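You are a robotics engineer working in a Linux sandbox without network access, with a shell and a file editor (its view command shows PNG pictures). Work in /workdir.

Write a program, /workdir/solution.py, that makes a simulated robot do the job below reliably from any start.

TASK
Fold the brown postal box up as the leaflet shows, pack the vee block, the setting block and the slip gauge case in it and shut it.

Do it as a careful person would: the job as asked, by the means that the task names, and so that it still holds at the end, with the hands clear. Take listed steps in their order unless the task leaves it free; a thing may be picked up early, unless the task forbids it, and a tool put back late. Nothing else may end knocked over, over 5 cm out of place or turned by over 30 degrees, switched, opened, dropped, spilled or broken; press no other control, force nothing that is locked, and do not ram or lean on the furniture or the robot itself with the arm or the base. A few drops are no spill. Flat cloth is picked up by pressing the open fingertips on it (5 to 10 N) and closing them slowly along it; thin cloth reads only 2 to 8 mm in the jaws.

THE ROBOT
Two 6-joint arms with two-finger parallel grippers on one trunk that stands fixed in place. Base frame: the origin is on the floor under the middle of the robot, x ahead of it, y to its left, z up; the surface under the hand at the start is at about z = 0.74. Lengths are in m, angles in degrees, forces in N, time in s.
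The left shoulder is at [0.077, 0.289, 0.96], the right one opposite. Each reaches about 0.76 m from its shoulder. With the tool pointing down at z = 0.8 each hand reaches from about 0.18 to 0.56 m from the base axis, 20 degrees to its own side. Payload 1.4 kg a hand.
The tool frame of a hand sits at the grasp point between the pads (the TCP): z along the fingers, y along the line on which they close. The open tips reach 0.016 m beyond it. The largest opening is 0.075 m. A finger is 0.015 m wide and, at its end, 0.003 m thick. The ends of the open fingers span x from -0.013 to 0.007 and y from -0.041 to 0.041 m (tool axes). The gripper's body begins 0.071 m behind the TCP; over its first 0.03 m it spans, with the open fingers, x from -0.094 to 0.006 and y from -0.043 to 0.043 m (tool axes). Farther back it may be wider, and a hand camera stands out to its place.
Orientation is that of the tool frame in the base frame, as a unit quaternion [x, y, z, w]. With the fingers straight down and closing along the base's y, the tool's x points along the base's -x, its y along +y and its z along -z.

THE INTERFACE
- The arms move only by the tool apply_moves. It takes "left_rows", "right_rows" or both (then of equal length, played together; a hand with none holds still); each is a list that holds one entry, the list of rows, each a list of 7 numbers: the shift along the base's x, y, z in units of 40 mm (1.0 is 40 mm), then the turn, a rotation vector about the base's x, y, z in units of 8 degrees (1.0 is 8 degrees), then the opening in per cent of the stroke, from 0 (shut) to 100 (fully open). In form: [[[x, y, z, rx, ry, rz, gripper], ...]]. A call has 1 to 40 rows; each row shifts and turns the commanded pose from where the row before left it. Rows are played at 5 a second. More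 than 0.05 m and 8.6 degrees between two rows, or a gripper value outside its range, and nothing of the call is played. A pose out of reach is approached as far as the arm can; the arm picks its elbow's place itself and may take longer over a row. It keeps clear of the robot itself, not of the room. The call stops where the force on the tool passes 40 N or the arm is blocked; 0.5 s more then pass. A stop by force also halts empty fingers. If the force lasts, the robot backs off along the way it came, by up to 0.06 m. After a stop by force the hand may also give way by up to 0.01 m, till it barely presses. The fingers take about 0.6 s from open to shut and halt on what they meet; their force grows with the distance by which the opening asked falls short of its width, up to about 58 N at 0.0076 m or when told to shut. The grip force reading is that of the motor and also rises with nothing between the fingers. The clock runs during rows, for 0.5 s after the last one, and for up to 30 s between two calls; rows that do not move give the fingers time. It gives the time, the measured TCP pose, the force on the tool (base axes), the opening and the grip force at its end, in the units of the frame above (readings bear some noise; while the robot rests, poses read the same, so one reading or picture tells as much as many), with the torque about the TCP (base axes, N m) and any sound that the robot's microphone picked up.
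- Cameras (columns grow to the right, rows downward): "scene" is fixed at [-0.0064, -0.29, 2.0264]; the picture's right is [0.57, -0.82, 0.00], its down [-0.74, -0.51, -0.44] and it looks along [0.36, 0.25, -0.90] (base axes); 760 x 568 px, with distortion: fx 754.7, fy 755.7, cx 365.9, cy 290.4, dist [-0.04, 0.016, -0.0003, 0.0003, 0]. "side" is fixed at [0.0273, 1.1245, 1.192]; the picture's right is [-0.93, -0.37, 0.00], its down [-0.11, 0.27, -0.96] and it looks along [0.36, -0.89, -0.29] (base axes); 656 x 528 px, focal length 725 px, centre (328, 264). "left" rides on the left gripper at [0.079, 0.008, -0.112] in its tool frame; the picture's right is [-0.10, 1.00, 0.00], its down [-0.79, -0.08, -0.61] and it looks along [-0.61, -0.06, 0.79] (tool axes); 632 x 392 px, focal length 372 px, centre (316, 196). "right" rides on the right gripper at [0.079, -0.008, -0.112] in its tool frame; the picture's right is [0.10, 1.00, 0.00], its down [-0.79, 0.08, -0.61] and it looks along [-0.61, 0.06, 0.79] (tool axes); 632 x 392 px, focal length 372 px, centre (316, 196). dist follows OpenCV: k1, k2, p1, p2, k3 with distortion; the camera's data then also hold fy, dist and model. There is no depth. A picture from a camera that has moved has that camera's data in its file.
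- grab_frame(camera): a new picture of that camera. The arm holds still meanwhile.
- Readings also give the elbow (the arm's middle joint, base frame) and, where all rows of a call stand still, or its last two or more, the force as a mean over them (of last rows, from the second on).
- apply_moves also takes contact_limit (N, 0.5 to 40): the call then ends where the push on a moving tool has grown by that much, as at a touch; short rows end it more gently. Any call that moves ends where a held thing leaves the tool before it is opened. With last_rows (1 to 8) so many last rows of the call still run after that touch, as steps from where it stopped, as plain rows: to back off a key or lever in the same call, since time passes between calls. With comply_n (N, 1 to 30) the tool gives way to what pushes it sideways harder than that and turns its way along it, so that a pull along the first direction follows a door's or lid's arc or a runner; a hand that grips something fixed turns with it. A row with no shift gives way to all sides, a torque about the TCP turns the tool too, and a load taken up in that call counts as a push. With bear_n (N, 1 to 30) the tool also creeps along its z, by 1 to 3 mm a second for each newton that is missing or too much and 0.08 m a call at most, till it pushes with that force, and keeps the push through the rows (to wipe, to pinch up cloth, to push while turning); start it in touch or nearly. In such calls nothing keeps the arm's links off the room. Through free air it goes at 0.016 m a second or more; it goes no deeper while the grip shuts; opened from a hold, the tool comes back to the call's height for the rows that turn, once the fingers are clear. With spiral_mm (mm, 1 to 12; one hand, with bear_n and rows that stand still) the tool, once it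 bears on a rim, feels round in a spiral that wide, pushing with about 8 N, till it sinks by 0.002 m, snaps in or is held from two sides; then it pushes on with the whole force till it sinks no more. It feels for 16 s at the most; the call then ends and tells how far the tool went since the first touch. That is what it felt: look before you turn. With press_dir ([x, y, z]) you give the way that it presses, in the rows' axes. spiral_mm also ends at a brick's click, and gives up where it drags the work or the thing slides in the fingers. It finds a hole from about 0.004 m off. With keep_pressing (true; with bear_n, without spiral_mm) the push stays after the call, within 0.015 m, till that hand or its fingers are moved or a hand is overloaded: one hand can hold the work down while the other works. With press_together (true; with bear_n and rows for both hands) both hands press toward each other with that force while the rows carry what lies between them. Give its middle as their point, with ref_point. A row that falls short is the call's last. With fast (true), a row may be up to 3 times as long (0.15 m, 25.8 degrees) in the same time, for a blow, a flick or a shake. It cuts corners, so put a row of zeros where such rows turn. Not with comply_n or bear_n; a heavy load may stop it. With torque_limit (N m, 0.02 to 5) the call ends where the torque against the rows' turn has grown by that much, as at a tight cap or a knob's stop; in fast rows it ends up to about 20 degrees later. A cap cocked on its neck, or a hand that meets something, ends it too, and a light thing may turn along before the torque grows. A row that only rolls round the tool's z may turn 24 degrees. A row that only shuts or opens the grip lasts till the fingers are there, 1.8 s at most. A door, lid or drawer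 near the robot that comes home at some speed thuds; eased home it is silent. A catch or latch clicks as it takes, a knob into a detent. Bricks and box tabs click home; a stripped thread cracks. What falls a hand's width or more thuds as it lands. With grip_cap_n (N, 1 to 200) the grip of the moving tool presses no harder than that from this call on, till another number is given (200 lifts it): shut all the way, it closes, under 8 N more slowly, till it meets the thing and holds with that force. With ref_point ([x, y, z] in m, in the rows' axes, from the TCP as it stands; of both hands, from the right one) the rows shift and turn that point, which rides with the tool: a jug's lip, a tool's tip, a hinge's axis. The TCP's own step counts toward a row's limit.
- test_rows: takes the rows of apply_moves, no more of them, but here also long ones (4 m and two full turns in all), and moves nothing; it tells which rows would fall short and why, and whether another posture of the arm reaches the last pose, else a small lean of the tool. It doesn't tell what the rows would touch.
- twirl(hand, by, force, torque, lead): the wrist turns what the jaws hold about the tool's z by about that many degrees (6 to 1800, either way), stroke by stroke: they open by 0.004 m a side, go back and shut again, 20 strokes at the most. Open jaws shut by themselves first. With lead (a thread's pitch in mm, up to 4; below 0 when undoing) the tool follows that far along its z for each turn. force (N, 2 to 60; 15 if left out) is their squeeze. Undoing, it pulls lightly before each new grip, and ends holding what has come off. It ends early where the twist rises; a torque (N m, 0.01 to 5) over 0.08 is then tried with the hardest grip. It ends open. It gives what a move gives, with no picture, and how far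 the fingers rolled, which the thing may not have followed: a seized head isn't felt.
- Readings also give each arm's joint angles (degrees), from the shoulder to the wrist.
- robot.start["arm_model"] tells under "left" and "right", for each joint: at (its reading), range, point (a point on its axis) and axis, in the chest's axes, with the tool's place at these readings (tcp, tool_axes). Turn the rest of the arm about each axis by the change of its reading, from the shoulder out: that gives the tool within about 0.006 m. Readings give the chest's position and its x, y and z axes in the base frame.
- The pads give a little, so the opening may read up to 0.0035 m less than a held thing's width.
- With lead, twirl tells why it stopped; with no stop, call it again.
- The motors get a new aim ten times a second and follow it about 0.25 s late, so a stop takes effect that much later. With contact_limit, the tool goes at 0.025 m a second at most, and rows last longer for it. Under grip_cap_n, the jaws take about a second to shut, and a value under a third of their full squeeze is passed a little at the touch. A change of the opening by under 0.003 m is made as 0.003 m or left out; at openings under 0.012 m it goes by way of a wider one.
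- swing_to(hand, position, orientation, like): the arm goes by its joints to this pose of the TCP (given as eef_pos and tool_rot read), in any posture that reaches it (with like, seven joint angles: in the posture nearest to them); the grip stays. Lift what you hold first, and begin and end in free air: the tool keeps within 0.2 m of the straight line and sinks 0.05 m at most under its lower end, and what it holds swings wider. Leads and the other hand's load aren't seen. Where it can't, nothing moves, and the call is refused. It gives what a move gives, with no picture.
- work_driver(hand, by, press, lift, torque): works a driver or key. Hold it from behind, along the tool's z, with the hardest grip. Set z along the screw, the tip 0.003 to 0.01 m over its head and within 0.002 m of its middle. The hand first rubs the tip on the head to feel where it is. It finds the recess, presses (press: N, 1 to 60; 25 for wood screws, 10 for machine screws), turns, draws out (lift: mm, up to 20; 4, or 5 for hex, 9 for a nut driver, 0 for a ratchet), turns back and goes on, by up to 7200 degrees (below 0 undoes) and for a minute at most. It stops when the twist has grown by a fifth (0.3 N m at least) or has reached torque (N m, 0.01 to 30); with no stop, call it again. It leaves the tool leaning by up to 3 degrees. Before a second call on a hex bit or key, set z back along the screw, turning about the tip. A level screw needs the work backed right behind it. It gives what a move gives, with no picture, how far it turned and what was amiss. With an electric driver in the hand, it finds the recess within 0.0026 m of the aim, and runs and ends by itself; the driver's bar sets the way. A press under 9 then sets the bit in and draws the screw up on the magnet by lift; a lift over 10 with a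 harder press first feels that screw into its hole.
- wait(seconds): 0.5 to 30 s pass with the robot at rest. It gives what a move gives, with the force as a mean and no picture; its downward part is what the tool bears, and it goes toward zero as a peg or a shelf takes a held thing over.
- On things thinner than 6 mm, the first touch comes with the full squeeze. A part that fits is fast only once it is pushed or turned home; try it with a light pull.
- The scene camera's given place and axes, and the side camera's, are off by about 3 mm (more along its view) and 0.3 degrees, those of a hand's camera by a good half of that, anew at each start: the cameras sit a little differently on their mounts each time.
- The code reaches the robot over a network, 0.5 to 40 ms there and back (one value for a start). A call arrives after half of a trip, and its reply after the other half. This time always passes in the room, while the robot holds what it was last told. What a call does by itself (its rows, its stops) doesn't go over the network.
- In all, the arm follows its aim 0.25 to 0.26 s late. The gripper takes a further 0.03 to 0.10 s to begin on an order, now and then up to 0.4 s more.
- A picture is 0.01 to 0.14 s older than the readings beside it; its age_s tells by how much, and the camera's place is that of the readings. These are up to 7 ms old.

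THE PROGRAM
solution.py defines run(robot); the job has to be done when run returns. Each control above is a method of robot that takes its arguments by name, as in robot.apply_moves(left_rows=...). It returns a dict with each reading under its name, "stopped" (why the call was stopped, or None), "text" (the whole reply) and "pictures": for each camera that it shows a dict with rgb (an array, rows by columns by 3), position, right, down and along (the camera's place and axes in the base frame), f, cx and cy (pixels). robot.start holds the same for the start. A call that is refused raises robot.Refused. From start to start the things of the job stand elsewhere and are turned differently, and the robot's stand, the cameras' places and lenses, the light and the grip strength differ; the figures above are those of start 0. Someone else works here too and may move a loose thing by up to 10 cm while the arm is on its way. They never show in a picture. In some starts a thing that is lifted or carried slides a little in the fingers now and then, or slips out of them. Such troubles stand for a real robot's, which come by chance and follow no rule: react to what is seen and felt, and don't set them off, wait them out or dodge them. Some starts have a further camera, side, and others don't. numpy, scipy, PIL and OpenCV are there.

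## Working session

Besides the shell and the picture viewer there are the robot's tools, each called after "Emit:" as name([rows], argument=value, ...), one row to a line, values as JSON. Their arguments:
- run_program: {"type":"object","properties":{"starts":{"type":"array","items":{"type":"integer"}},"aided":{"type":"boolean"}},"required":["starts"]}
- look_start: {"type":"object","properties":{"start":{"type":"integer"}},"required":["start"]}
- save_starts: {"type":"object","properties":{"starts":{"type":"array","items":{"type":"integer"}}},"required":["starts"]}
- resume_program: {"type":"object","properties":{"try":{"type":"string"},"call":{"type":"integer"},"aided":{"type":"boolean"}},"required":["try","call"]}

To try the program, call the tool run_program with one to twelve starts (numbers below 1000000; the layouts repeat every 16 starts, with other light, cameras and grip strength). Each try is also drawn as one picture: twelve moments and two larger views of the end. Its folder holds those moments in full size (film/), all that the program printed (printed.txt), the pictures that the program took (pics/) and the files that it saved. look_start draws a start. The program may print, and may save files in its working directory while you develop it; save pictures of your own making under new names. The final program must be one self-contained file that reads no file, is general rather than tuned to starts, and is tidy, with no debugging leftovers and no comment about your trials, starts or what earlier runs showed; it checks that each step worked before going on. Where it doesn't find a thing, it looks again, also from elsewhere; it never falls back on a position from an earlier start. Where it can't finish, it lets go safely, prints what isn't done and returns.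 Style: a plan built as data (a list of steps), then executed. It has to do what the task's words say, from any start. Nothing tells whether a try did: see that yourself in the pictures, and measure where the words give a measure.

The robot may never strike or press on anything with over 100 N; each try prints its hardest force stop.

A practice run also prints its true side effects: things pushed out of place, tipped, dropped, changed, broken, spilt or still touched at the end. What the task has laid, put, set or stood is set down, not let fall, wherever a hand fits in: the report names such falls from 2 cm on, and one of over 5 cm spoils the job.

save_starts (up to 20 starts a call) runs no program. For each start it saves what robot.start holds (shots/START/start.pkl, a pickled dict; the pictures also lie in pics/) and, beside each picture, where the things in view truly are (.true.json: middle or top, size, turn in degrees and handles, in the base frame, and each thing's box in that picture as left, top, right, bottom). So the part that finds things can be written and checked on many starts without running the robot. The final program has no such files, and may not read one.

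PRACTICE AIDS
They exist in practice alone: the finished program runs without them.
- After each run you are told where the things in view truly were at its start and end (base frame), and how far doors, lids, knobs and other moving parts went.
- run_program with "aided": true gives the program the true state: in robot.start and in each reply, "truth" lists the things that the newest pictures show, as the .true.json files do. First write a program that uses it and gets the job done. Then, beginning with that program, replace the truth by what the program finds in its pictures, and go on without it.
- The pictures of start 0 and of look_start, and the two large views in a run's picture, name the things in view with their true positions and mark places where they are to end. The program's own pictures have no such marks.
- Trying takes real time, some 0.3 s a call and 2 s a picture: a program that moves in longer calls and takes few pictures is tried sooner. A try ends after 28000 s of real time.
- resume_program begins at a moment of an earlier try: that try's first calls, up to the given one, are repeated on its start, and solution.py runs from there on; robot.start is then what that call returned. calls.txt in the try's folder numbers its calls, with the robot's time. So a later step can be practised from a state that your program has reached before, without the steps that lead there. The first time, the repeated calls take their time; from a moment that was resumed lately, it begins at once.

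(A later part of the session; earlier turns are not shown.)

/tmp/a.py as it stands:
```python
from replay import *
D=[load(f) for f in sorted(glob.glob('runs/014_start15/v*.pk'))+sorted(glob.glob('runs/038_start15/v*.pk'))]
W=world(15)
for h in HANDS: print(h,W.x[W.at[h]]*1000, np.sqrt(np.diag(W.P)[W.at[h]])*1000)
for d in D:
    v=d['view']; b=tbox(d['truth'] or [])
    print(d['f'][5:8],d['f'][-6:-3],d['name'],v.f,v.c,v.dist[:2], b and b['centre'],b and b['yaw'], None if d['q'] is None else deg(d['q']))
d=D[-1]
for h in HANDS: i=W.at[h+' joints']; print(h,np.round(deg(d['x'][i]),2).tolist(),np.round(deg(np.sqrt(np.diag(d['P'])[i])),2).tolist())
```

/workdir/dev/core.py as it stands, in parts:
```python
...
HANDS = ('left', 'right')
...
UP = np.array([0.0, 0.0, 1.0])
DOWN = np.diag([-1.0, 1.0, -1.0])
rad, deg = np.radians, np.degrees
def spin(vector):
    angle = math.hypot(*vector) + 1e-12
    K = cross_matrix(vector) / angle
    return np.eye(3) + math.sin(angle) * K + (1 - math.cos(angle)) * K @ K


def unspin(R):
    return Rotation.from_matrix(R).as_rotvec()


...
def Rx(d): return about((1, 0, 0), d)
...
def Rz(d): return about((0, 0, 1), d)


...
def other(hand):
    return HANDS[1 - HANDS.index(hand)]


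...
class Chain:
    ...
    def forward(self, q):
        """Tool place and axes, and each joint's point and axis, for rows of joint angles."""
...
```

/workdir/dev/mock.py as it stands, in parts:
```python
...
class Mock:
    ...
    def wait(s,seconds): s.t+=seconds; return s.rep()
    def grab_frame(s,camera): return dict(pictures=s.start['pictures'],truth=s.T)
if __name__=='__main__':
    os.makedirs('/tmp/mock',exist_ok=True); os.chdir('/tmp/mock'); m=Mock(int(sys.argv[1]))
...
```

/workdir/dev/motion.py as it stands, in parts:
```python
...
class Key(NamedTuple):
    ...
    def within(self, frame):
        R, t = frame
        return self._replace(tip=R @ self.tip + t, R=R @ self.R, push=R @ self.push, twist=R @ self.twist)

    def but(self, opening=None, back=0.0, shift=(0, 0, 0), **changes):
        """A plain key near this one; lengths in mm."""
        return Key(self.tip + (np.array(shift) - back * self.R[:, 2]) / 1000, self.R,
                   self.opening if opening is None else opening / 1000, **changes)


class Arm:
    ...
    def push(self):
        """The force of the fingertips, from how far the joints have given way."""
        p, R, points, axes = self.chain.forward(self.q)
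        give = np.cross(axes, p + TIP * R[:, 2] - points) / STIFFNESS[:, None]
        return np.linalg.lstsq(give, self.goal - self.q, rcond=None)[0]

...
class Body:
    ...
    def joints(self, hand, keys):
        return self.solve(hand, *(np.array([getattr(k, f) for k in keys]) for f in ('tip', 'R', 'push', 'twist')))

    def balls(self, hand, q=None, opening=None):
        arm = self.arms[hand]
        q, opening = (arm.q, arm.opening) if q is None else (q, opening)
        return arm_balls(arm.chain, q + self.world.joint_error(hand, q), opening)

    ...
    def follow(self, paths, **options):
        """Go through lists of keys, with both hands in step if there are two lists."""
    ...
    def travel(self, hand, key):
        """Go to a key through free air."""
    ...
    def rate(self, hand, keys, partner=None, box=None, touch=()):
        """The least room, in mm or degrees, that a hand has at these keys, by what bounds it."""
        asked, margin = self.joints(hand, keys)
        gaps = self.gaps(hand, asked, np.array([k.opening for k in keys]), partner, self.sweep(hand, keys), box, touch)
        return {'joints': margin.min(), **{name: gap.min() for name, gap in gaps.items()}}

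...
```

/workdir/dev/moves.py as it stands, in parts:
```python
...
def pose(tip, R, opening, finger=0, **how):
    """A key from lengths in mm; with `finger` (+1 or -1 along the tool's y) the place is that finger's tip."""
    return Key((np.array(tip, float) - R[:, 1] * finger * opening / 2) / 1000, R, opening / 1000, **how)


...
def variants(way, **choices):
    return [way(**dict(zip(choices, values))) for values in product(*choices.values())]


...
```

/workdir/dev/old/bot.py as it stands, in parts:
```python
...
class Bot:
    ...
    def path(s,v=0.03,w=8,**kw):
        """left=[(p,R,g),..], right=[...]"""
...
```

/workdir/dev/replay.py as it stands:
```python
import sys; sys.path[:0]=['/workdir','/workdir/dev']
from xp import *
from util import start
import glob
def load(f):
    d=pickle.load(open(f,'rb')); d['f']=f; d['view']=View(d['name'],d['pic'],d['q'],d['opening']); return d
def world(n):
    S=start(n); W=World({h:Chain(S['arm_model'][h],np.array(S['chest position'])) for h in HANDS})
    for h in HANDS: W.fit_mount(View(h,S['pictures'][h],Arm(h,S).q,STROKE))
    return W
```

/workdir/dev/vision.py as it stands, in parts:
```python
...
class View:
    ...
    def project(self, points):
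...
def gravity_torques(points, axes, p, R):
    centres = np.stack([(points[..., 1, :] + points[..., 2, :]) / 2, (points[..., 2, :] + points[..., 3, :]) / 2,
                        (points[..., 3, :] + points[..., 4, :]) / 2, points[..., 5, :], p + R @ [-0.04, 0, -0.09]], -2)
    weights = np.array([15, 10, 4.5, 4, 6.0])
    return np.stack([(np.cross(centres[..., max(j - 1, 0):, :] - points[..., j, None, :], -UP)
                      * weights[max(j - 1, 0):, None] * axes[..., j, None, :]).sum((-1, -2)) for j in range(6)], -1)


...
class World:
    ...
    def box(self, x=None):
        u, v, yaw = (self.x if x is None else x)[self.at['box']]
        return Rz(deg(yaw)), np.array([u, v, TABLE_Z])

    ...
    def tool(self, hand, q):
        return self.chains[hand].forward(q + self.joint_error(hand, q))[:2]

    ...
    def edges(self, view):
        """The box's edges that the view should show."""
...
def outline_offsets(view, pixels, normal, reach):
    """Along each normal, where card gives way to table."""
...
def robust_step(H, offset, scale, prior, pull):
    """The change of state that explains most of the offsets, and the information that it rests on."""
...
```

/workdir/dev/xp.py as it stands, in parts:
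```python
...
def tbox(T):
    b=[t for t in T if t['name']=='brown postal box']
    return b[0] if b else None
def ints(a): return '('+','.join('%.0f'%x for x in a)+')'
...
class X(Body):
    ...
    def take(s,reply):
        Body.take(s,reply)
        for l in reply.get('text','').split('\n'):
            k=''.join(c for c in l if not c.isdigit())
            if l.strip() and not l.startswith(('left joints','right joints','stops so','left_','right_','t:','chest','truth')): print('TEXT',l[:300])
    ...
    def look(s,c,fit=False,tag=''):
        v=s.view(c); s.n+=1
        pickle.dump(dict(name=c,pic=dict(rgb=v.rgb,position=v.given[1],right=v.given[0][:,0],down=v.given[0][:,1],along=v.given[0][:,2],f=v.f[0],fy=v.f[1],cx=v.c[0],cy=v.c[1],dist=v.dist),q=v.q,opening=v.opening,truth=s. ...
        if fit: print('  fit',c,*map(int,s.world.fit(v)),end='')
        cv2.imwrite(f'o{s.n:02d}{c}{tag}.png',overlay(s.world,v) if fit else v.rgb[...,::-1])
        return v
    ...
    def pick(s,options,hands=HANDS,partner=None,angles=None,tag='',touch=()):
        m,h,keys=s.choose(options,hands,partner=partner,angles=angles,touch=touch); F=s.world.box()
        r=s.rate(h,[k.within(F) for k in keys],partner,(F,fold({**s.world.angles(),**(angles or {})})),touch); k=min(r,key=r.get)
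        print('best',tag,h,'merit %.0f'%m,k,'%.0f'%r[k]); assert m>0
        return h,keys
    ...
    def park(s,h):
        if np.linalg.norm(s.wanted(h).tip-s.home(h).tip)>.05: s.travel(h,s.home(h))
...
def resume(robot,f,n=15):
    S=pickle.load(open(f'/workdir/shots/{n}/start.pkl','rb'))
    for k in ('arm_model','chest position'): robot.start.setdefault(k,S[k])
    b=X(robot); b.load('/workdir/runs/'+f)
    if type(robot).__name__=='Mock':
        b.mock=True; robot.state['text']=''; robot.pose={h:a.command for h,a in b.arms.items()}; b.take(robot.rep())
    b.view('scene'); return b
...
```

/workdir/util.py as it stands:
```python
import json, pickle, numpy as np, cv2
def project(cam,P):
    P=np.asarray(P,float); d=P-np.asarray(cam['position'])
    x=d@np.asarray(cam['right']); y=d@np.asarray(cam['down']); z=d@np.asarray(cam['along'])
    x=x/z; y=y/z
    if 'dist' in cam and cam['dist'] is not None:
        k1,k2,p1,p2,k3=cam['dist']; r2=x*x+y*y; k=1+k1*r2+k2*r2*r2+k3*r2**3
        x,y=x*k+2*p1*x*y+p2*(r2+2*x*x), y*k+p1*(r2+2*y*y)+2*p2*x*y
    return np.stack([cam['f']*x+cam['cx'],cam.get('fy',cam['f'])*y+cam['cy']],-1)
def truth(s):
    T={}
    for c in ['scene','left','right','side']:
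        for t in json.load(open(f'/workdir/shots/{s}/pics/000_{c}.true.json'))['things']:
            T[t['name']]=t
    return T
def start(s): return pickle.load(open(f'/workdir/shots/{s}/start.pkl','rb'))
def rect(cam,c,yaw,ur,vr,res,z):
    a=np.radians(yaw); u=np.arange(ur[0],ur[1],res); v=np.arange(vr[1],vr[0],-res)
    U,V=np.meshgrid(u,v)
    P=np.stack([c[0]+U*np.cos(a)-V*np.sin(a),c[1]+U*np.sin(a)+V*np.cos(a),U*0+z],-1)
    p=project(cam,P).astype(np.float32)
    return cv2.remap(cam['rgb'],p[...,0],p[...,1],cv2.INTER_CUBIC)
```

```bash
cd /workdir && sed -i '1i import sys; sys.path.insert(0,"/workdir/dev")' /tmp/a.py && python3 /tmp/a.py
```

```text
left [-0.3  0.4  2.8  1.1 -0.7  0.1] [0.4 0.2 0.3 1.9 2.3 1.3]
right [ 0.8  0.5 -2.1  0.2  1.7  1.6] [0.4 0.3 0.3 2.  2.3 1.4]
014 v01 right [371.5 371.5] [316. 196.] [0. 0.] [0.428, 0.008, 0.741] -45.0 [40.8 35.9 74.9 60.6 89.6  1.9]
014 v02 right [371.5 371.5] [316. 196.] [0. 0.] [0.428, 0.008, 0.741] -45.0 [ 40.5  27.1  89.9  49.3  88.7 -50. ]
014 v03 right [371.5 371.5] [316. 196.] [0. 0.] [0.428, 0.008, 0.741] -45.0 [36.4 27.3 89.8 49.1 87.7 56.2]
014 v04 left [371.5 371.5] [316. 196.] [0. 0.] [0.428, 0.008, 0.741] -45.0 [39.  33.  79.1 58.9 89.5 -1.1]
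014 v05 left [371.5 371.5] [316. 196.] [0. 0.] [0.428, 0.008, 0.741] -45.0 [35.7 25.6 93.6 47.5 90.7 50.6]
014 v06 left [371.5 371.5] [316. 196.] [0. 0.] [0.428, 0.008, 0.741] -45.0 [ 39.9  26.7  91.7  49.1  91.5 -55.3]
014 v07 scene [546.2 546.9] [365.9 290.4] [-0.  0.] [0.428, 0.008, 0.741] -45.0 None
014 v08 left [371.5 371.5] [316. 196.] [0. 0.] [0.423, 0.003, 0.777] -46.0 [ 12.3  32.1 152.2 -47.   66.6  65.5]
014 v09 side [725.3 725.3] [328. 264.] [0. 0.] [0.423, 0.003, 0.777] -46.0 None
014 v10 scene [546.2 546.9] [365.9 290.4] [-0.  0.] [0.423, 0.003, 0.777] -46.0 None
014 v11 side [725.3 725.3] [328. 264.] [0. 0.] [0.439, -0.004, 0.742] -44.0 None
014 v12 scene [546.2 546.9] [365.9 290.4] [-0.  0.] [0.439, -0.004, 0.742] -44.0 None
014 v13 left [371.5 371.5] [316. 196.] [0. 0.] [0.439, -0.004, 0.742] -44.0 [26.  44.8 93.3 44.9 91.1 69. ]
014 v14 scene [546.2 546.9] [365.9 290.4] [-0.  0.] [0.439, -0.004, 0.742] -44.0 None
038 v01 left [371.5 371.5] [316. 196.] [0. 0.] [0.432, 0.048, 0.742] -48.0 [ 19.2  45.3  82.6  54.7  90.3 -30.2]
038 v02 right [371.5 371.5] [316. 196.] [0. 0.] [0.432, 0.048, 0.742] -48.0 [ 50.1  33.8 103.6  36.3  89.7 101.9]
038 v03 left [371.5 371.5] [316. 196.] [0. 0.] [0.432, 0.048, 0.742] -48.0 [25.  57.8 60.4 46.5 83.  21.2]
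038 v04 right [371.5 371.5] [316. 196.] [0. 0.] [0.432, 0.048, 0.741] -48.0 [ 34.   33.7 103.6  36.9  86.6 -93.5]
038 v05 right [371.5 371.5] [316. 196.] [0. 0.] [0.433, 0.048, 0.742] -48.0 [44.6 41.1 88.8 51.3 88.9 96.8]
038 v06 left [371.5 371.5] [316. 196.] [0. 0.] [0.433, 0.048, 0.742] -48.0 [ 16.7  52.4  71.5  63.4  83.9 -33.4]
038 v07 left [371.5 371.5] [316. 196.] [0. 0.] [0.433, 0.048, 0.742] -48.0 [ 25.2  61.8  51.7  51.1  83.  -23.7]
038 v08 right [371.5 371.5] [316. 196.] [0. 0.] [0.433, 0.048, 0.741] -48.0 [ 34.4  34.1 102.9  36.9  87.2 -93.3]
038 v09 right [371.5 371.5] [316. 196.] [0. 0.] [0.433, 0.048, 0.742] -47.0 [ 50.   41.6  88.2  52.   89.1 100.9]
038 v10 left [371.5 371.5] [316. 196.] [0. 0.] [0.433, 0.048, 0.742] -47.0 [ 16.8  51.3  72.9  62.6  83.8 -32.3]
038 v11 left [371.5 371.5] [316. 196.] [0. 0.] [0.434, 0.049, 0.742] -48.0 [ 17.4  53.2  71.   69.3  73.7 -34.3]
038 v12 right [371.5 371.5] [316. 196.] [0. 0.] [0.434, 0.049, 0.742] -48.0 [ 50.5  34.8 101.9  37.6  90.5 102. ]
left [0.01, -3.57, 4.09, -4.34, -1.01, 1.44, 0.0, 0.08, 0.05, 0.01, 0.17, 0.0] [0.08, 0.27, 0.39, 0.28, 0.13, 0.25, 0.01, 0.02, 0.06, 0.26, 0.39, 0.4]
right [1.18, -0.82, 1.35, -2.32, 1.2, -3.15, 0.0, 0.01, 0.03, -0.0, 0.0, 0.0] [0.09, 0.27, 0.33, 0.21, 0.11, 0.27, 0.01, 0.03, 0.05, 0.33, 0.4, 0.4]
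```

```bash
cd /workdir && cat > /tmp/a.py <<'E'
import sys; sys.path.insert(0,"/workdir/dev")
from replay import *
D=[load(f) for f in sorted(glob.glob('runs/014_start15/v*.pk'))[:6]+sorted(glob.glob('runs/038_start15/v*.pk'))]
W=world(15); X=D[-1]['x']
def free(d,usef):
    v=d['view']; b=tbox(d['truth']); W.x=X.copy(); W.x[W.at['play']]=0; W.x[:3]=[*b['centre'][:2],rad(b['yaw'])]; W.x[W.at['creases']]=d['x'][W.at['creases']]
    v.f=np.array([d['pic']['f']]*2); W.aim(v); R0,t0,f0=v.R,v.t,v.f; m=np.zeros(7)
    def put(m): v.R,v.t,v.f=R0@spin(m[3:6]),t0+m[:3],f0*(1+m[6])
    for reach in (12,9,7,5,4,3,3,3):
        put(m); pts,px,n,sw,fr,idx=W.edges(v); off,ok=outline_offsets(v,px,n,np.full(len(px),reach)); ok&=fr
        H=[]
        for e in np.eye(7): put(m+1e-5*e); H.append(((v.project(pts)-px)*n).sum(1)/1e-5)
        H=np.array(H).T; pr=np.diag(1/np.array([.02]*3+[.05]*3+[.05 if usef else 1e-6])**2)
        st,info=robust_step(H[ok],off[ok],.35*reach,pr,-m); m=m+st
    r=off[ok]-H[ok]@st; put(m)
    tip=(np.array([0,0,.016])-[.079,0,-.112]); p,R=W.tool(v.name,v.q); T=p+TIP*R[:,2]
    dT=v.t+v.R@R0.T@(T-t0)-T
    return 'n%d rms%.2f dtip%s rot%s'%(ok.sum(),np.median(abs(r))*1.5,np.round(dT*1000,1),np.round(deg(R0@m[3:6]),1))+(' f%.1f%%+-%.1f'%(m[6]*100,100*np.sqrt(np.linalg.inv(info)[6,6])) if usef else '')
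for h in HANDS:
  for d in D:
    if d['name']==h: print(d['f'][5:8],d['f'][-5:-3],h[0],free(d,0),'|',free(d,1).split()[1],free(d,1).split()[-1])
E
python3 /tmp/a.py
```

```text
014 04 l n98 rms0.13 dtip[-5.3 -4.4  0.5] rot[-0.1 -0.1  0.4] | rms0.13 f-0.2%+-3.6
014 05 l n190 rms0.24 dtip[-1.4 -5.   1.8] rot[-0.2 -0.1  0.6] | rms0.22 f0.7%+-1.4
014 06 l n96 rms0.19 dtip[-0.5 -2.7  1.4] rot[0.  0.2 1. ] | rms0.18 f0.0%+-2.3
038 01 l n171 rms0.30 dtip[-0.1  1.4 -3.1] rot[-0.6 -0.7  0.5] | rms0.24 f1.7%+-0.7
038 03 l n102 rms0.14 dtip[-1.6  3.9 -1.8] rot[-0.6 -0.8  0.4] | rms0.15 f-0.6%+-3.9
038 06 l n113 rms0.29 dtip[-0.1  2.4 -5.3] rot[-1.  -1.6  0.4] | rms0.28 f0.5%+-1.3
038 07 l n98 rms0.17 dtip[-3.   0.6 -2.3] rot[0.1 0.1 0.1] | rms0.16 f-0.3%+-3.5
038 10 l n116 rms0.33 dtip[-2.5  2.5 -5.1] rot[-1.  -1.5  1.3] | rms0.32 f0.2%+-1.4
038 11 l n100 rms0.35 dtip[ 0.3  3.  -4. ] rot[-0.5 -1.1  0.3] | rms0.36 f-3.1%+-1.6
014 01 r n172 rms0.16 dtip[-2.   1.5 -0.5] rot[-0.5  0.1  0.5] | rms0.15 f-0.5%+-1.4
014 02 r n162 rms0.18 dtip[ 2.1 -0.   1.5] rot[-0.8  0.1  0.9] | rms0.18 f1.2%+-1.9
014 03 r n178 rms0.24 dtip[-0.8  0.5  1.1] rot[-0.6 -0.1  0.7] | rms0.21 f1.4%+-1.6
038 02 r n102 rms0.22 dtip[-0.4  0.  -4.2] rot[-0.3 -0.7  0.2] | rms0.21 f-3.7%+-2.6
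038 04 r n89 rms0.22 dtip[ 0.4 -2.8 -2.8] rot[ 0.9  0.2 -0.4] | rms0.22 f-0.4%+-1.9
038 05 r n66 rms0.40 dtip[-0.4 -0.9 -6.6] rot[-0.9 -1.3  0.2] | rms0.25 f-3.4%+-1.5
038 08 r n85 rms0.26 dtip[ 0.  -2.8 -3.8] rot[ 1.   0.2 -0.6] | rms0.25 f-0.5%+-1.9
038 09 r n102 rms0.37 dtip[-0.6 -2.  -5.2] rot[-0.5 -0.7  0.9] | rms0.28 f-3.5%+-1.4
038 12 r n89 rms0.23 dtip[-0.3  0.9 -4.5] rot[-0.3 -0.7  0.1] | rms0.23 f-2.4%+-3.2
```

```bash
cd /workdir && sed -i 's/qs={h:(a.q,a.opening) for h,a in s.arms.items()})/qs={h:(a.q,a.opening) for h,a in s.arms.items()},goals={h:a.goal for h,a in s.arms.items()},tag=tag)/' dev/xp.py && cat > solution.py <<'E'
import sys; sys.path.insert(0,'/workdir/dev')
from xp import *
def run(robot):
    b=resume(robot,'037_start15/state_32.5.pk'); F=b.world.box(); rng=np.random.default_rng(1); b.look('scene')
    for h in HANDS:
        b.park(other(h)); ks=[]
        while len(ks)<22:
            R=spin(rad([*rng.uniform(-38,38,2),0]))@Rz(rng.uniform(0,360))@DOWN; look=R@[-.61,0,.79]
            if look[2]>-.6: continue
            tip=np.array([*rng.uniform(-70,70,2),0])+[0,50,0]-look/-look[2]*rng.uniform(60,170)
            k=pose(tip,R,75).within(F)
            if min(b.rate(h,[k],b.balls(other(h))).values())>12: ks.append(k)
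        ks.sort(key=lambda k:b.joints(h,[k])[0][0,5])
        for k in ks: b.travel(h,k); b.take(robot.wait(seconds=.5)); b.look(h)
        for lean in (0,22):
            def way(yaw,d):
                k=pose((50*np.sign(np.cos(rad(yaw))),90 if h=='left' else -60,3),Rz(d)@Rx(lean)@Rz(yaw-d)@DOWN,0)
                return 0,[k.but(shift=(0,0,45)),k.but(shift=(0,0,10),pause=3),*[k._replace(push=-f*UP,pause=3) for f in (4,10,20)]]
            _,ks=b.pick(variants(way,yaw=(0,180),d=range(0,360,45)),(h,),touch=NAMES); ks=[k.within(F) for k in ks]; b.travel(h,ks[0])
            for k in ks[1:]: b.follow({h:[k]}); b.look(h,tag='F%d'%-k.push[2])
            b.follow({h:ks[1::-1]})
E
python3 dev/mock.py 15
```

```text
best  left merit -31 joints -31
ect_stdout(buf): runpy.run_path("/workdir/solution.py")["run"](m)
                                          ~~~~~~~~~~~~~~~~~~~~~~~~~~~~~~~~~~~~~~~~~~~~~^^^
  File "/workdir/solution.py", line 19, in run
    _,ks=b.pick(variants(way,yaw=(0,180),d=range(0,360,45)),(h,),touch=NAMES); ks=[k.within(F) for k in ks]; b.travel(h,ks[0])
         ~~~~~~^^^^^^^^^^^^^^^^^^^^^^^^^^^^^^^^^^^^^^^^^^^^^^^^^^^^^^^^^^^^^^
  File "/workdir/dev/xp.py", line 56, in pick
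    print('best',tag,h,'merit %.0f'%m,k,'%.0f'%r[k]); assert m>0
                                                             ^^^
AssertionError
```

Emit:
resume_program(try="037_start15", call=23, aided=true)

```text
start 15: the program crashed; ended at 96 s after 68 calls; force stops 0; side effects: none; picture: runs/039_start15/film.png
truly, at the start (base frame, m): brown postal box middle [0.428, 0.008, 0.741], turned -45.0 degrees; vee block middle [0.608, -0.138, 0.752], turned -61.0 degrees; brown postal box inside top [0.429, 0.009, 0.743], turned -45.0 degrees; setting block middle [0.703, -0.279, 0.75], turned 60.0 degrees; slip gauge case middle [0.664, -0.053, 0.751], turned 60.0 degrees; brown postal box left side middle [0.357, 0.08, 0.741], turned to 0.0 degrees (shut 90.0, open 0.0); brown postal box left front ear middle [0.292, 0.015, 0.741], turned to 0.0 degrees (shut 90.0, open 0.0); brown postal box inner wall middle [0.332, -0.087, 0.741], turned to -0.0 degrees (shut 90.0, open 0.0); brown postal box right front ear middle [0.434, -0.128, 0.741], turned to 0.0 degrees (shut 90.0, open 0.0); brown postal box left back ear middle [0.422, 0.143, 0.741], turned to 0.0 degrees (shut 90.0, open 0.0); brown postal box wall top middle [0.348, -0.071, 0.741], turned to -0.0 degrees (shut 90.0, open 0.0); brown postal box front wall middle [0.364, -0.056, 0.741], turned to -0.0 degrees (shut 90.0, open 0.0); brown postal box back wall middle [0.493, 0.072, 0.741], turned to -0.0 degrees (shut 90.0, open 0.0); brown postal box right side middle [0.499, -0.063, 0.741], turned to 0.0 degrees (shut 90.0, open 0.0); brown postal box left lid wing middle [0.491, 0.199, 0.741], turned to 0.0 degrees (shut 90.0, open 0.0); brown postal box lid middle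 [0.554, 0.132, 0.741], turned to -0.0 degrees (shut 90.0, open 0.0)
truly, at the end (base frame, m): brown postal box middle [0.432, 0.048, 0.742], turned -48.0 degrees; vee block middle [0.608, -0.138, 0.752], turned -61.0 degrees; brown postal box inside top [0.434, 0.05, 0.743], turned -48.0 degrees; setting block middle [0.703, -0.279, 0.75], turned 60.0 degrees; slip gauge case middle [0.664, -0.053, 0.751], turned 60.0 degrees; brown postal box back wall middle [0.5, 0.109, 0.742], turned to 0.0 degrees (shut 90.0, open 0.0); brown postal box left back ear middle [0.432, 0.183, 0.742], turned to 0.0 degrees (shut 90.0, open 0.0); brown postal box left side middle [0.365, 0.123, 0.742], turned to 0.0 degrees (shut 90.0, open 0.0); brown postal box lid middle [0.563, 0.167, 0.742], turned to -0.0 degrees (shut 90.0, open 0.0); brown postal box left lid wing middle [0.504, 0.236, 0.742], turned to 0.0 degrees (shut 90.0, open 0.0); brown postal box front wall middle [0.365, -0.013, 0.742], turned to 0.0 degrees (shut 90.0, open 0.0); brown postal box right back ear middle [0.566, 0.035, 0.742], turned to 0.0 degrees (shut 90.0, open 0.0); brown postal box right side middle [0.5, -0.026, 0.742], turned to 0.0 degrees (shut 90.0, open 0.0); brown postal box left front ear middle [0.297, 0.061, 0.742], turned to 0.0 degrees (shut 90.0, open 0.0); brown postal box wall top middle [0.348, -0.028, 0.742], turned to -0.0 degrees (shut 90.0, open 0.0); brown postal box inner wall middle [0.332, -0.042, 0.742], turned to -0.0 degrees (shut 90.0, open 0.0)
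truly, parts that move: brown postal box left side turns from 90 (shut) to 0 (open) degrees: 0 at the start, 0 to 0 on the way, 0 at the end; brown postal box left front ear turns from 90 (shut) to 0 (open) degrees: 0 at the start, 0 to 0 on the way, 0 at the end; brown postal box inner wall turns from 90 (shut) to 0 (open) degrees: -0 at the start, -0 to -0 on the way, -0 at the end; brown postal box right front ear turns from 90 (shut) to 0 (open) degrees: 0 at the start, 0 to 0 on the way, 0 at the end; brown postal box left back ear turns from 90 (shut) to 0 (open) degrees: 0 at the start, 0 to 0 on the way, 0 at the end; brown postal box wall top turns from 90 (shut) to 0 (open) degrees: -0 at the start, -0 to -0 on the way, -0 at the end; brown postal box front wall turns from 90 (shut) to 0 (open) degrees: -0 at the start, -0 to -0 on the way, 0 at the end; brown postal box back wall turns from 90 (shut) to 0 (open) degrees: -0 at the start, -0 to -0 on the way, 0 at the end
best  left merit -31 joints -31
Traceback (most recent call last):
  File "solution.py", line 19, in run
    _,ks=b.pick(variants(way,yaw=(0,180),d=range(0,360,45)),(h,),touch=NAMES); ks=[k.within(F) for k in ks]; b.travel(h,ks[0])
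         ~~~~~~^^^^^^^^^^^^^^^^^^^^^^^^^^^^^^^^^^^^^^^^^^^^^^^^^^^^^^^^^^^^^^
  File "/workdir/dev/xp.py", line 56, in pick
    print('best',tag,h,'merit %.0f'%m,k,'%.0f'%r[k]); assert m>0
                                                             ^^^
AssertionError
```

```bash
cd /workdir && cat > dev/ident.py <<'E'
import sys; sys.path.insert(0,"/workdir/dev")
from replay import *
from scipy.optimize import least_squares
def free(W,X,d):
    v=d['view']; W.x=X.copy(); W.x[W.at['play']]=0; W.x[:3]=[.4325,.0485,rad(-48)]; W.x[W.at['creases']]=0
    W.aim(v); R0,t0=v.R,v.t; m=np.zeros(6)
    def put(m): v.R,v.t=spin(m[3:6])@R0,t0+m[:3]
    for reach in (22,16,12,9,7,5,4,3,3,3):
        put(m); pts,px,n,sw,fr,idx=W.edges(v); off,ok=outline_offsets(v,px,n,np.full(len(px),reach)); ok&=fr
        H=[]
        for e in np.eye(6): put(m+1e-5*e); H.append(((v.project(pts)-px)*n).sum(1)/1e-5)
        H=np.array(H).T; pr=np.diag(1/np.array([.02]*3+[.05]*3)**2)
        st,info=robust_step(H[ok],off[ok],.35*reach,pr,-m); m=m+st
    put(m); d.update(R=v.R,t=v.t,info=info,n=ok.sum(),rms=np.median(abs(off[ok]-H[ok]@st))*1.5)
def resid(W,D,z,model):
    out=[]
    for d in D:
        ch=W.chains[d['name']]; p0,R0,pts,ax=ch.forward(d['q']); tau=gravity_torques(pts,ax,p0,R0)
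        p1,R1=ch.forward(d['q']+model(z[9:],d['q'],tau,d))[:2]; R,t=d['view'].given
        R,t=R1@R0.T@R,p1+R1@R0.T@(t-p0); R,t=R@spin(z[6:9]),t+R@z[3:6]
        c=np.array([.43,.05,0]); R,t=Rz(deg(z[2]))@R,Rz(deg(z[2]))@(t-c)+c+[z[0],z[1],0]
        out.append(np.r_[d['t']-t,unspin(d['R']@R.T)])
    return np.array(out)
def solve(W,D,model,sig):
    sig=np.r_[.003,.003,.02,.002,.002,.003,[.003]*3,sig]
    L=[np.linalg.cholesky(np.linalg.inv(np.linalg.inv(d['info'])+np.diag([.0004]*3+[.001]*3)**2)).T for d in D]
    r=least_squares(lambda y:np.r_[np.concatenate([l@e for l,e in zip(L,resid(W,D,y*sig,model))]),y],np.zeros(len(sig))); z=r.x*sig
    E=resid(W,D,z,model); tip=np.array([e[:3]+np.cross(e[3:],d['R'][:,2]*.17) for e,d in zip(E,D)])*1000
    print('cost %.0f'%r.cost,'tip rms',tip.std(0),'rot',np.round(deg(E[:,3:]).std(0),2).tolist(),'box',z[:2]*1000,'%.1f'%deg(z[2]),'mount',z[3:6]*1000); print('  ',np.round(deg(z[9:]),2).reshape(-1,6).tolist()); return z
if __name__=='__main__':
    D=[load(f) for f in sorted(glob.glob('runs/039_start15/v*.pk'))[1:]]; W=world(15); X=D[0]['x']
    for d in D: free(W,X,d)
    print([(int(d['n']),round(float(d['rms']),2)) for d in D]); D=[d for d in D if d['n']>50 and d['rms']<.5]
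    o=rad([3]*6); sg=rad([.01,.1,.2,1,1,1]); bl=rad([.5]*6)
    solve(W,D,lambda e,q,t,d:e,o)
    solve(W,D,lambda e,q,t,d:e[:6]+e[6:]*t,np.r_[o,sg])
    solve(W,D,lambda e,q,t,d:e[:6]+e[6:12]*t+e[12:]*np.tanh(t/.1),np.r_[o,sg,bl])
    qm=np.mean([d['q'] for d in D],0)
    solve(W,D,lambda e,q,t,d:e[:6]+e[6:12]*t+e[12:]*(q-qm),np.r_[o,sg,bl*3])
    solve(W,D,lambda e,q,t,d:e[:6]+e[6:12]*t+e[12:18]*np.sin(q-qm)+e[18:]*(np.cos(q-qm)-1),np.r_[o,sg,bl*3,bl*3])
    solve(W,D,lambda e,q,t,d:e[:6]+e[6:12]*t+e[12:18]*np.sin(q-qm)+e[18:24]*(np.cos(q-qm)-1)+e[24:]*np.tanh(t/.1),np.r_[o,sg,bl*3,bl*3,bl])
E
python3 dev/ident.py
```

```text
[(103, 0.17), (151, 0.17), (68, 0.28), (140, 0.21), (144, 0.17), (130, 0.19), (150, 0.21), (111, 0.2), (87, 0.31), (132, 0.29), (126, 0.15), (121, 0.27), (194, 0.25), (145, 0.25), (111, 0.18), (175, 0.19), (119, 0.23), (149, 0.12), (161, 0.21), (49, 0.16), (84, 0.24), (91, 0.13)]
cost 206 tip rms [0.9 1.2 1.5] rot [0.51, 0.48, 0.27] box [-10.5   6.9] 0.2 mount [-1.3  0.4  2. ]
   [[-0.23, -0.58, 1.02, -4.1, -1.52, 1.46]]
cost 201 tip rms [0.9 1.2 1.4] rot [0.51, 0.48, 0.27] box [-10.7   7. ] 0.2 mount [-1.2  0.4  2.1]
   [[-0.23, -0.72, 0.85, -4.07, -1.52, 1.46], [-0.0, 0.02, 0.02, 0.13, -0.18, -0.33]]
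cost 185 tip rms [0.8 1.2 1.4] rot [0.51, 0.47, 0.27] box [-11.4   7.5] 0.2 mount [-1.1  0.2  2.4]
   [[-0.18, -0.64, 0.84, -3.93, -1.46, 1.52], [-0.0, 0.02, -0.03, -0.09, -0.57, -0.12], [0.0, -0.02, 0.02, 0.21, 0.11, -0.29]]
cost 184 tip rms [0.9 1.3 1.4] rot [0.52, 0.48, 0.23] box [-11.5   7.5] 0.2 mount [-1.5  1.   0.8]
   [[-0.23, -0.59, 0.39, -4.02, -1.56, 1.43], [0.0, 0.06, 0.03, -0.11, -0.89, -1.33], [-0.4, -0.56, -0.06, -0.14, -0.29, -0.05]]
cost 160 tip rms [0.8 1.3 1.4] rot [0.52, 0.45, 0.22] box [-10.9   7.2] 0.2 mount [-1.7  1.2  0.5]
   [[-0.17, 0.37, 1.03, -4.17, -1.54, 1.4], [0.0, -0.06, -0.07, 0.38, -0.73, -1.46], [-0.45, 0.02, -0.52, -0.21, -0.28, -0.11], [1.62, 0.9, -0.54, 1.22, 0.25, -0.25]]
cost 142 tip rms [0.8 1.3 1.4] rot [0.54, 0.45, 0.2] box [-11.5   7.6] 0.1 mount [-1.5  1.4  0.2]
   [[-0.14, 0.55, 0.64, -4.26, -1.47, 1.5], [-0.0, -0.07, -0.02, -0.1, -0.5, -0.51], [-0.61, -0.03, -0.56, -0.09, 0.06, -0.15], [1.36, 0.56, -0.82, 0.32, 0.44, -0.29], [-0.0, 0.02, 0.02, 0.29, 0.12, -1.27]]
```

```bash
cd /workdir && cat > /tmp/a.py <<'E'
import sys; sys.path.insert(0,"/workdir/dev")
from ident import *
import copy
D=[load(f) for f in sorted(glob.glob('runs/039_start15/v*.pk'))[1:]]; W=world(15); X=D[0]['x']
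for d in D: free(W,X,d)
D=[d for d in D if d['n']>50 and d['rms']<.5]
z=solve(W,D,lambda e,q,t,d:e,rad([3]*6))
X=X.copy(); X[W.at['left joints']]=np.r_[z[9:],[0]*6]; X[W.at['left']]=z[3:9]
E=resid(W,D,z,lambda e,q,t,d:e)
for e,d in zip(E,D):
    C=np.linalg.inv(d['info'])
    print(d['f'][-5:-3],d['n'],ints(deg(d['q'])),'rot',np.round(deg(e[3:]),1),'+-',np.round(deg(np.sqrt(np.diag(C)[3:])),1),'chi %.0f'%(e@np.linalg.inv(C+np.diag([.0004]*3+[.001]*3)**2)@e))
E
python3 /tmp/a.py
```

```text
cost 206 tip rms [0.9 1.2 1.5] rot [0.51, 0.48, 0.27] box [-10.5   6.9] 0.2 mount [-1.3  0.4  2. ]
   [[-0.23, -0.58, 1.02, -4.1, -1.52, 1.46]]
02 103 (47,38,90,51,124,-101) rot [1.2 0.1 0.4] +- [0.3 0.2 0.1] chi 52
03 151 (17,8,136,-4,94,-97) rot [-0.2  0.  -0.3] +- [0.2 0.2 0.1] chi 26
04 68 (23,52,66,72,89,-93) rot [ 0.8 -1.6  0.5] +- [0.4 0.4 0.1] chi 64
05 140 (30,10,142,-16,114,-92) rot [-0.4 -0.5 -0.1] +- [0.3 0.4 0.1] chi 5
06 144 (14,16,109,39,87,-92) rot [-0.1 -0.1 -0.1] +- [0.2 0.2 0.1] chi 6
07 130 (35,13,125,13,102,-88) rot [1.1 0.7 0.1] +- [0.6 0.4 0.1] chi 11
08 150 (37,-6,137,24,107,-88) rot [0.2 0.1 0.2] +- [0.2 0.1 0.1] chi 10
09 111 (18,31,91,61,88,-78) rot [ 0.2 -0.1  0.1] +- [0.3 0.3 0.1] chi 5
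10 87 (41,55,70,66,119,-75) rot [1.3 0.6 0.5] +- [0.5 0.5 0.2] chi 14
11 132 (38,19,123,14,124,-74) rot [-0.2 -0.4 -0.3] +- [0.3 0.4 0.1] chi 23
12 126 (41,9,140,2,114,-65) rot [ 0.5 -0.2  0.6] +- [0.3 0.2 0.3] chi 11
13 121 (47,26,112,42,126,-62) rot [ 0.3 -0.1  0.5] +- [0.2 0.1 0.1] chi 34
14 194 (38,21,109,39,115,-23) rot [ 0.1 -0.  -0.1] +- [0.1 0.1 0.1] chi 20
15 145 (31,54,63,70,104,-6) rot [-0.1 -0.2 -0.1] +- [0.1 0.1 0.1] chi 4
16 111 (14,51,71,68,60,-4) rot [0.6 0.1 0.2] +- [0.5 0.2 0.2] chi 9
17 175 (11,30,101,42,72,3) rot [-0.2  0.1 -0.3] +- [0.1 0.1 0.1] chi 15
18 119 (-7,55,82,54,44,16) rot [-0.4 -0.9 -0. ] +- [0.1 0.2 0.1] chi 24
19 149 (2,33,91,67,49,18) rot [ 0.  -0.1  0.1] +- [0.3 0.3 0.2] chi 23
20 161 (42,40,86,54,105,20) rot [ 0.2  0.1 -0. ] +- [0.1 0.1 0.1] chi 17
22 84 (10,36,96,51,53,62) rot [0.8 0.4 0. ] +- [0.9 0.8 0.1] chi 3
23 91 (7,45,78,65,47,67) rot [ 0.5  0.3 -0.2] +- [0.3 0.3 0.1] chi 14
```

```bash
cd /workdir && cat > /tmp/a.py <<'E'
import sys; sys.path.insert(0,"/workdir/dev")
from ident import *
import ident
D=[load(f) for f in sorted(glob.glob('runs/039_start15/v*.pk'))[1:]]; W=world(15); X=D[0]['x']
for d in D: free(W,X,d)
D=[d for d in D if d['n']>70 and d['rms']<.5]
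ch=W.chains['left']
for d in D:
    R=np.eye(3); d['F']=[R]
    for i in range(6): R=R@spin(ch.axes[i]*(d['q'][i]-ch.q0[i])); d['F'].append(R)
L=[np.linalg.cholesky(np.linalg.inv(np.linalg.inv(d['info'])+np.diag([.0004]*3+[.001]*3)**2)).T for d in D]
def run(tag,**S):
    base=dict(off=rad([3]*6),mount=[.002,.002,.003]+[.003]*3,bxy=[.0007]*2,bz=[1e-6],tilt=[1e-6]*2,links=[1e-6]*15,skew=[1e-6]*15,sag=[1e-7]*6); base.update(S)
    sig=np.concatenate(list(base.values())); ends=np.cumsum([len(v) for v in base.values()])
    def res(y):
        z=dict(zip(base,np.split(y*sig,ends[:-1]))); out=[]
        for d,l in zip(D,L):
            p0,R0,pts,ax=ch.forward(d['q']); p1,R1=ch.forward(d['q']+z['off']+z['sag']*gravity_torques(pts,ax,p0,R0))[:2]; R,t=d['view'].given
            R,t=R1@R0.T@R,p1+R1@R0.T@(t-p0); R,t=R@spin(z['mount'][3:]),t+R@z['mount'][:3]
            for i in range(5):
                w=d['F'][i+1]@z['skew'][3*i:3*i+3]; t=t+d['F'][i+1]@z['links'][3*i:3*i+3]+np.cross(w,t-pts[i+1]); R=spin(w)@R
            w=np.r_[z['tilt'],0]; t=t+np.r_[z['bxy'],z['bz']]+np.cross(w,t-pts[1]); R=spin(w)@R
            out.append(l@np.r_[d['t']-t,unspin(d['R']@R.T)])
        return np.r_[np.concatenate(out),y]
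    r=least_squares(res,np.zeros(len(sig)),max_nfev=4); z=dict(zip(base,np.split(r.x*sig,ends[:-1])))
    print(tag,'cost %.0f'%r.cost,'off',deg(z['off']),'mount',z['mount']*1000,*[(k,np.round(z[k]*1000,1).tolist()) for k in S])
run('plain'); run('bxy',bxy=[.01]*2); run('bz',bz=[.005]); run('tilt',tilt=[.01]*2,bz=[.005]); run('base',tilt=[.01]*2,bz=[.005],bxy=[.01]*2)
run('links',links=[.002]*15); run('skew',skew=[.004]*15); run('mount',mount=[.004]*3+[.02]*3); run('sag',sag=rad([.01,.2,.4,2,2,2]))
run('all',links=[.001]*15,skew=[.003]*15,tilt=[.005]*2,bz=[.003],bxy=[.003]*2)
E
python3 /tmp/a.py
```

```text
plain cost 472 off [-0.4 -1.6  3.5 -5.4 -1.6  1.4] mount [-0.5  1.7 -2.  -2.2  2.8  2.2]
bxy cost 162 off [-0.4 -0.6  1.  -4.1 -1.5  1.5] mount [-1.1  0.4  2.7 -0.7  1.1  1.2] ('bxy', [-11.7, 6.1])
bz cost 469 off [-0.4 -1.4  3.6 -5.6 -1.6  1.4] mount [-0.5  1.6 -1.8 -2.4  2.7  2.2] ('bz', [1.5])
tilt cost 403 off [-0.2 -1.5  3.5 -5.7 -1.9  1.8] mount [-0.   1.4 -2.7 -2.4  1.   0.6] ('tilt', [12.1, -0.9]) ('bz', [2.4])
base cost 119 off [-0.   0.   0.9 -4.3 -1.7  1.9] mount [-0.4  0.5  1.5 -1.6 -1.9 -1.5] ('tilt', [5.2, -9.9]) ('bz', [0.5]) ('bxy', [-11.3, 7.4])
links cost 172 off [-0.5  0.   0.5 -4.2 -1.5  1.4] mount [-1.1  2.6 -1.9 -1.1  1.4  1.4] ('links', [-3.6, 2.3, -2.4, -0.0, -0.2, 0.4, -3.7, 2.4, -0.3, -1.6, 0.9, -2.8, -1.9, 0.4, 2.0])
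skew cost 430 off [-0.3 -1.5  3.5 -5.2 -1.9  1.3] mount [-0.3  1.8 -2.6 -2.   2.6  2. ] ('skew', [2.3, -1.8, 0.1, -0.1, -0.0, 0.2, 1.5, -1.5, 2.2, -3.8, -4.5, 2.5, 2.0, 1.9, 0.2])
mount cost 453 off [-0.5 -1.5  3.3 -5.3 -1.7  1.3] mount [-1.   1.7 -2.  -2.3  4.7  2.8] ('mount', [-1.0, 1.7, -2.0, -2.3, 4.7, 2.8])
sag cost 337 off [-0.5 -2.4  3.  -5.1 -1.5  1.3] mount [-0.8  1.6 -1.2 -3.2  0.6  0.7] ('sag', [0.0, 1.4, 1.6, -4.9, 6.1, 9.2])
all cost 106 off [-0.   0.3  0.5 -4.2 -1.9  1.7] mount [-0.4  1.4  0.2 -1.3 -0.8 -0.6] ('links', [-1.0, 0.6, -0.2, 0.1, -0.1, 0.4, -0.9, 0.6, -0.1, -0.7, 0.5, -0.1, -0.4, 0.9, 0.1]) ('skew', [0.8, -0.6, 0.0, 2.8, -2.0, 1.2, -0.7, 0.3, -0.5, -0.7, -0.4, 3.7, 1.2, 2.5, -0.1]) ('tilt', [5.0, -10.0]) ('bz', [-1.4]) ('bxy', [-9.1, 5.9])
```

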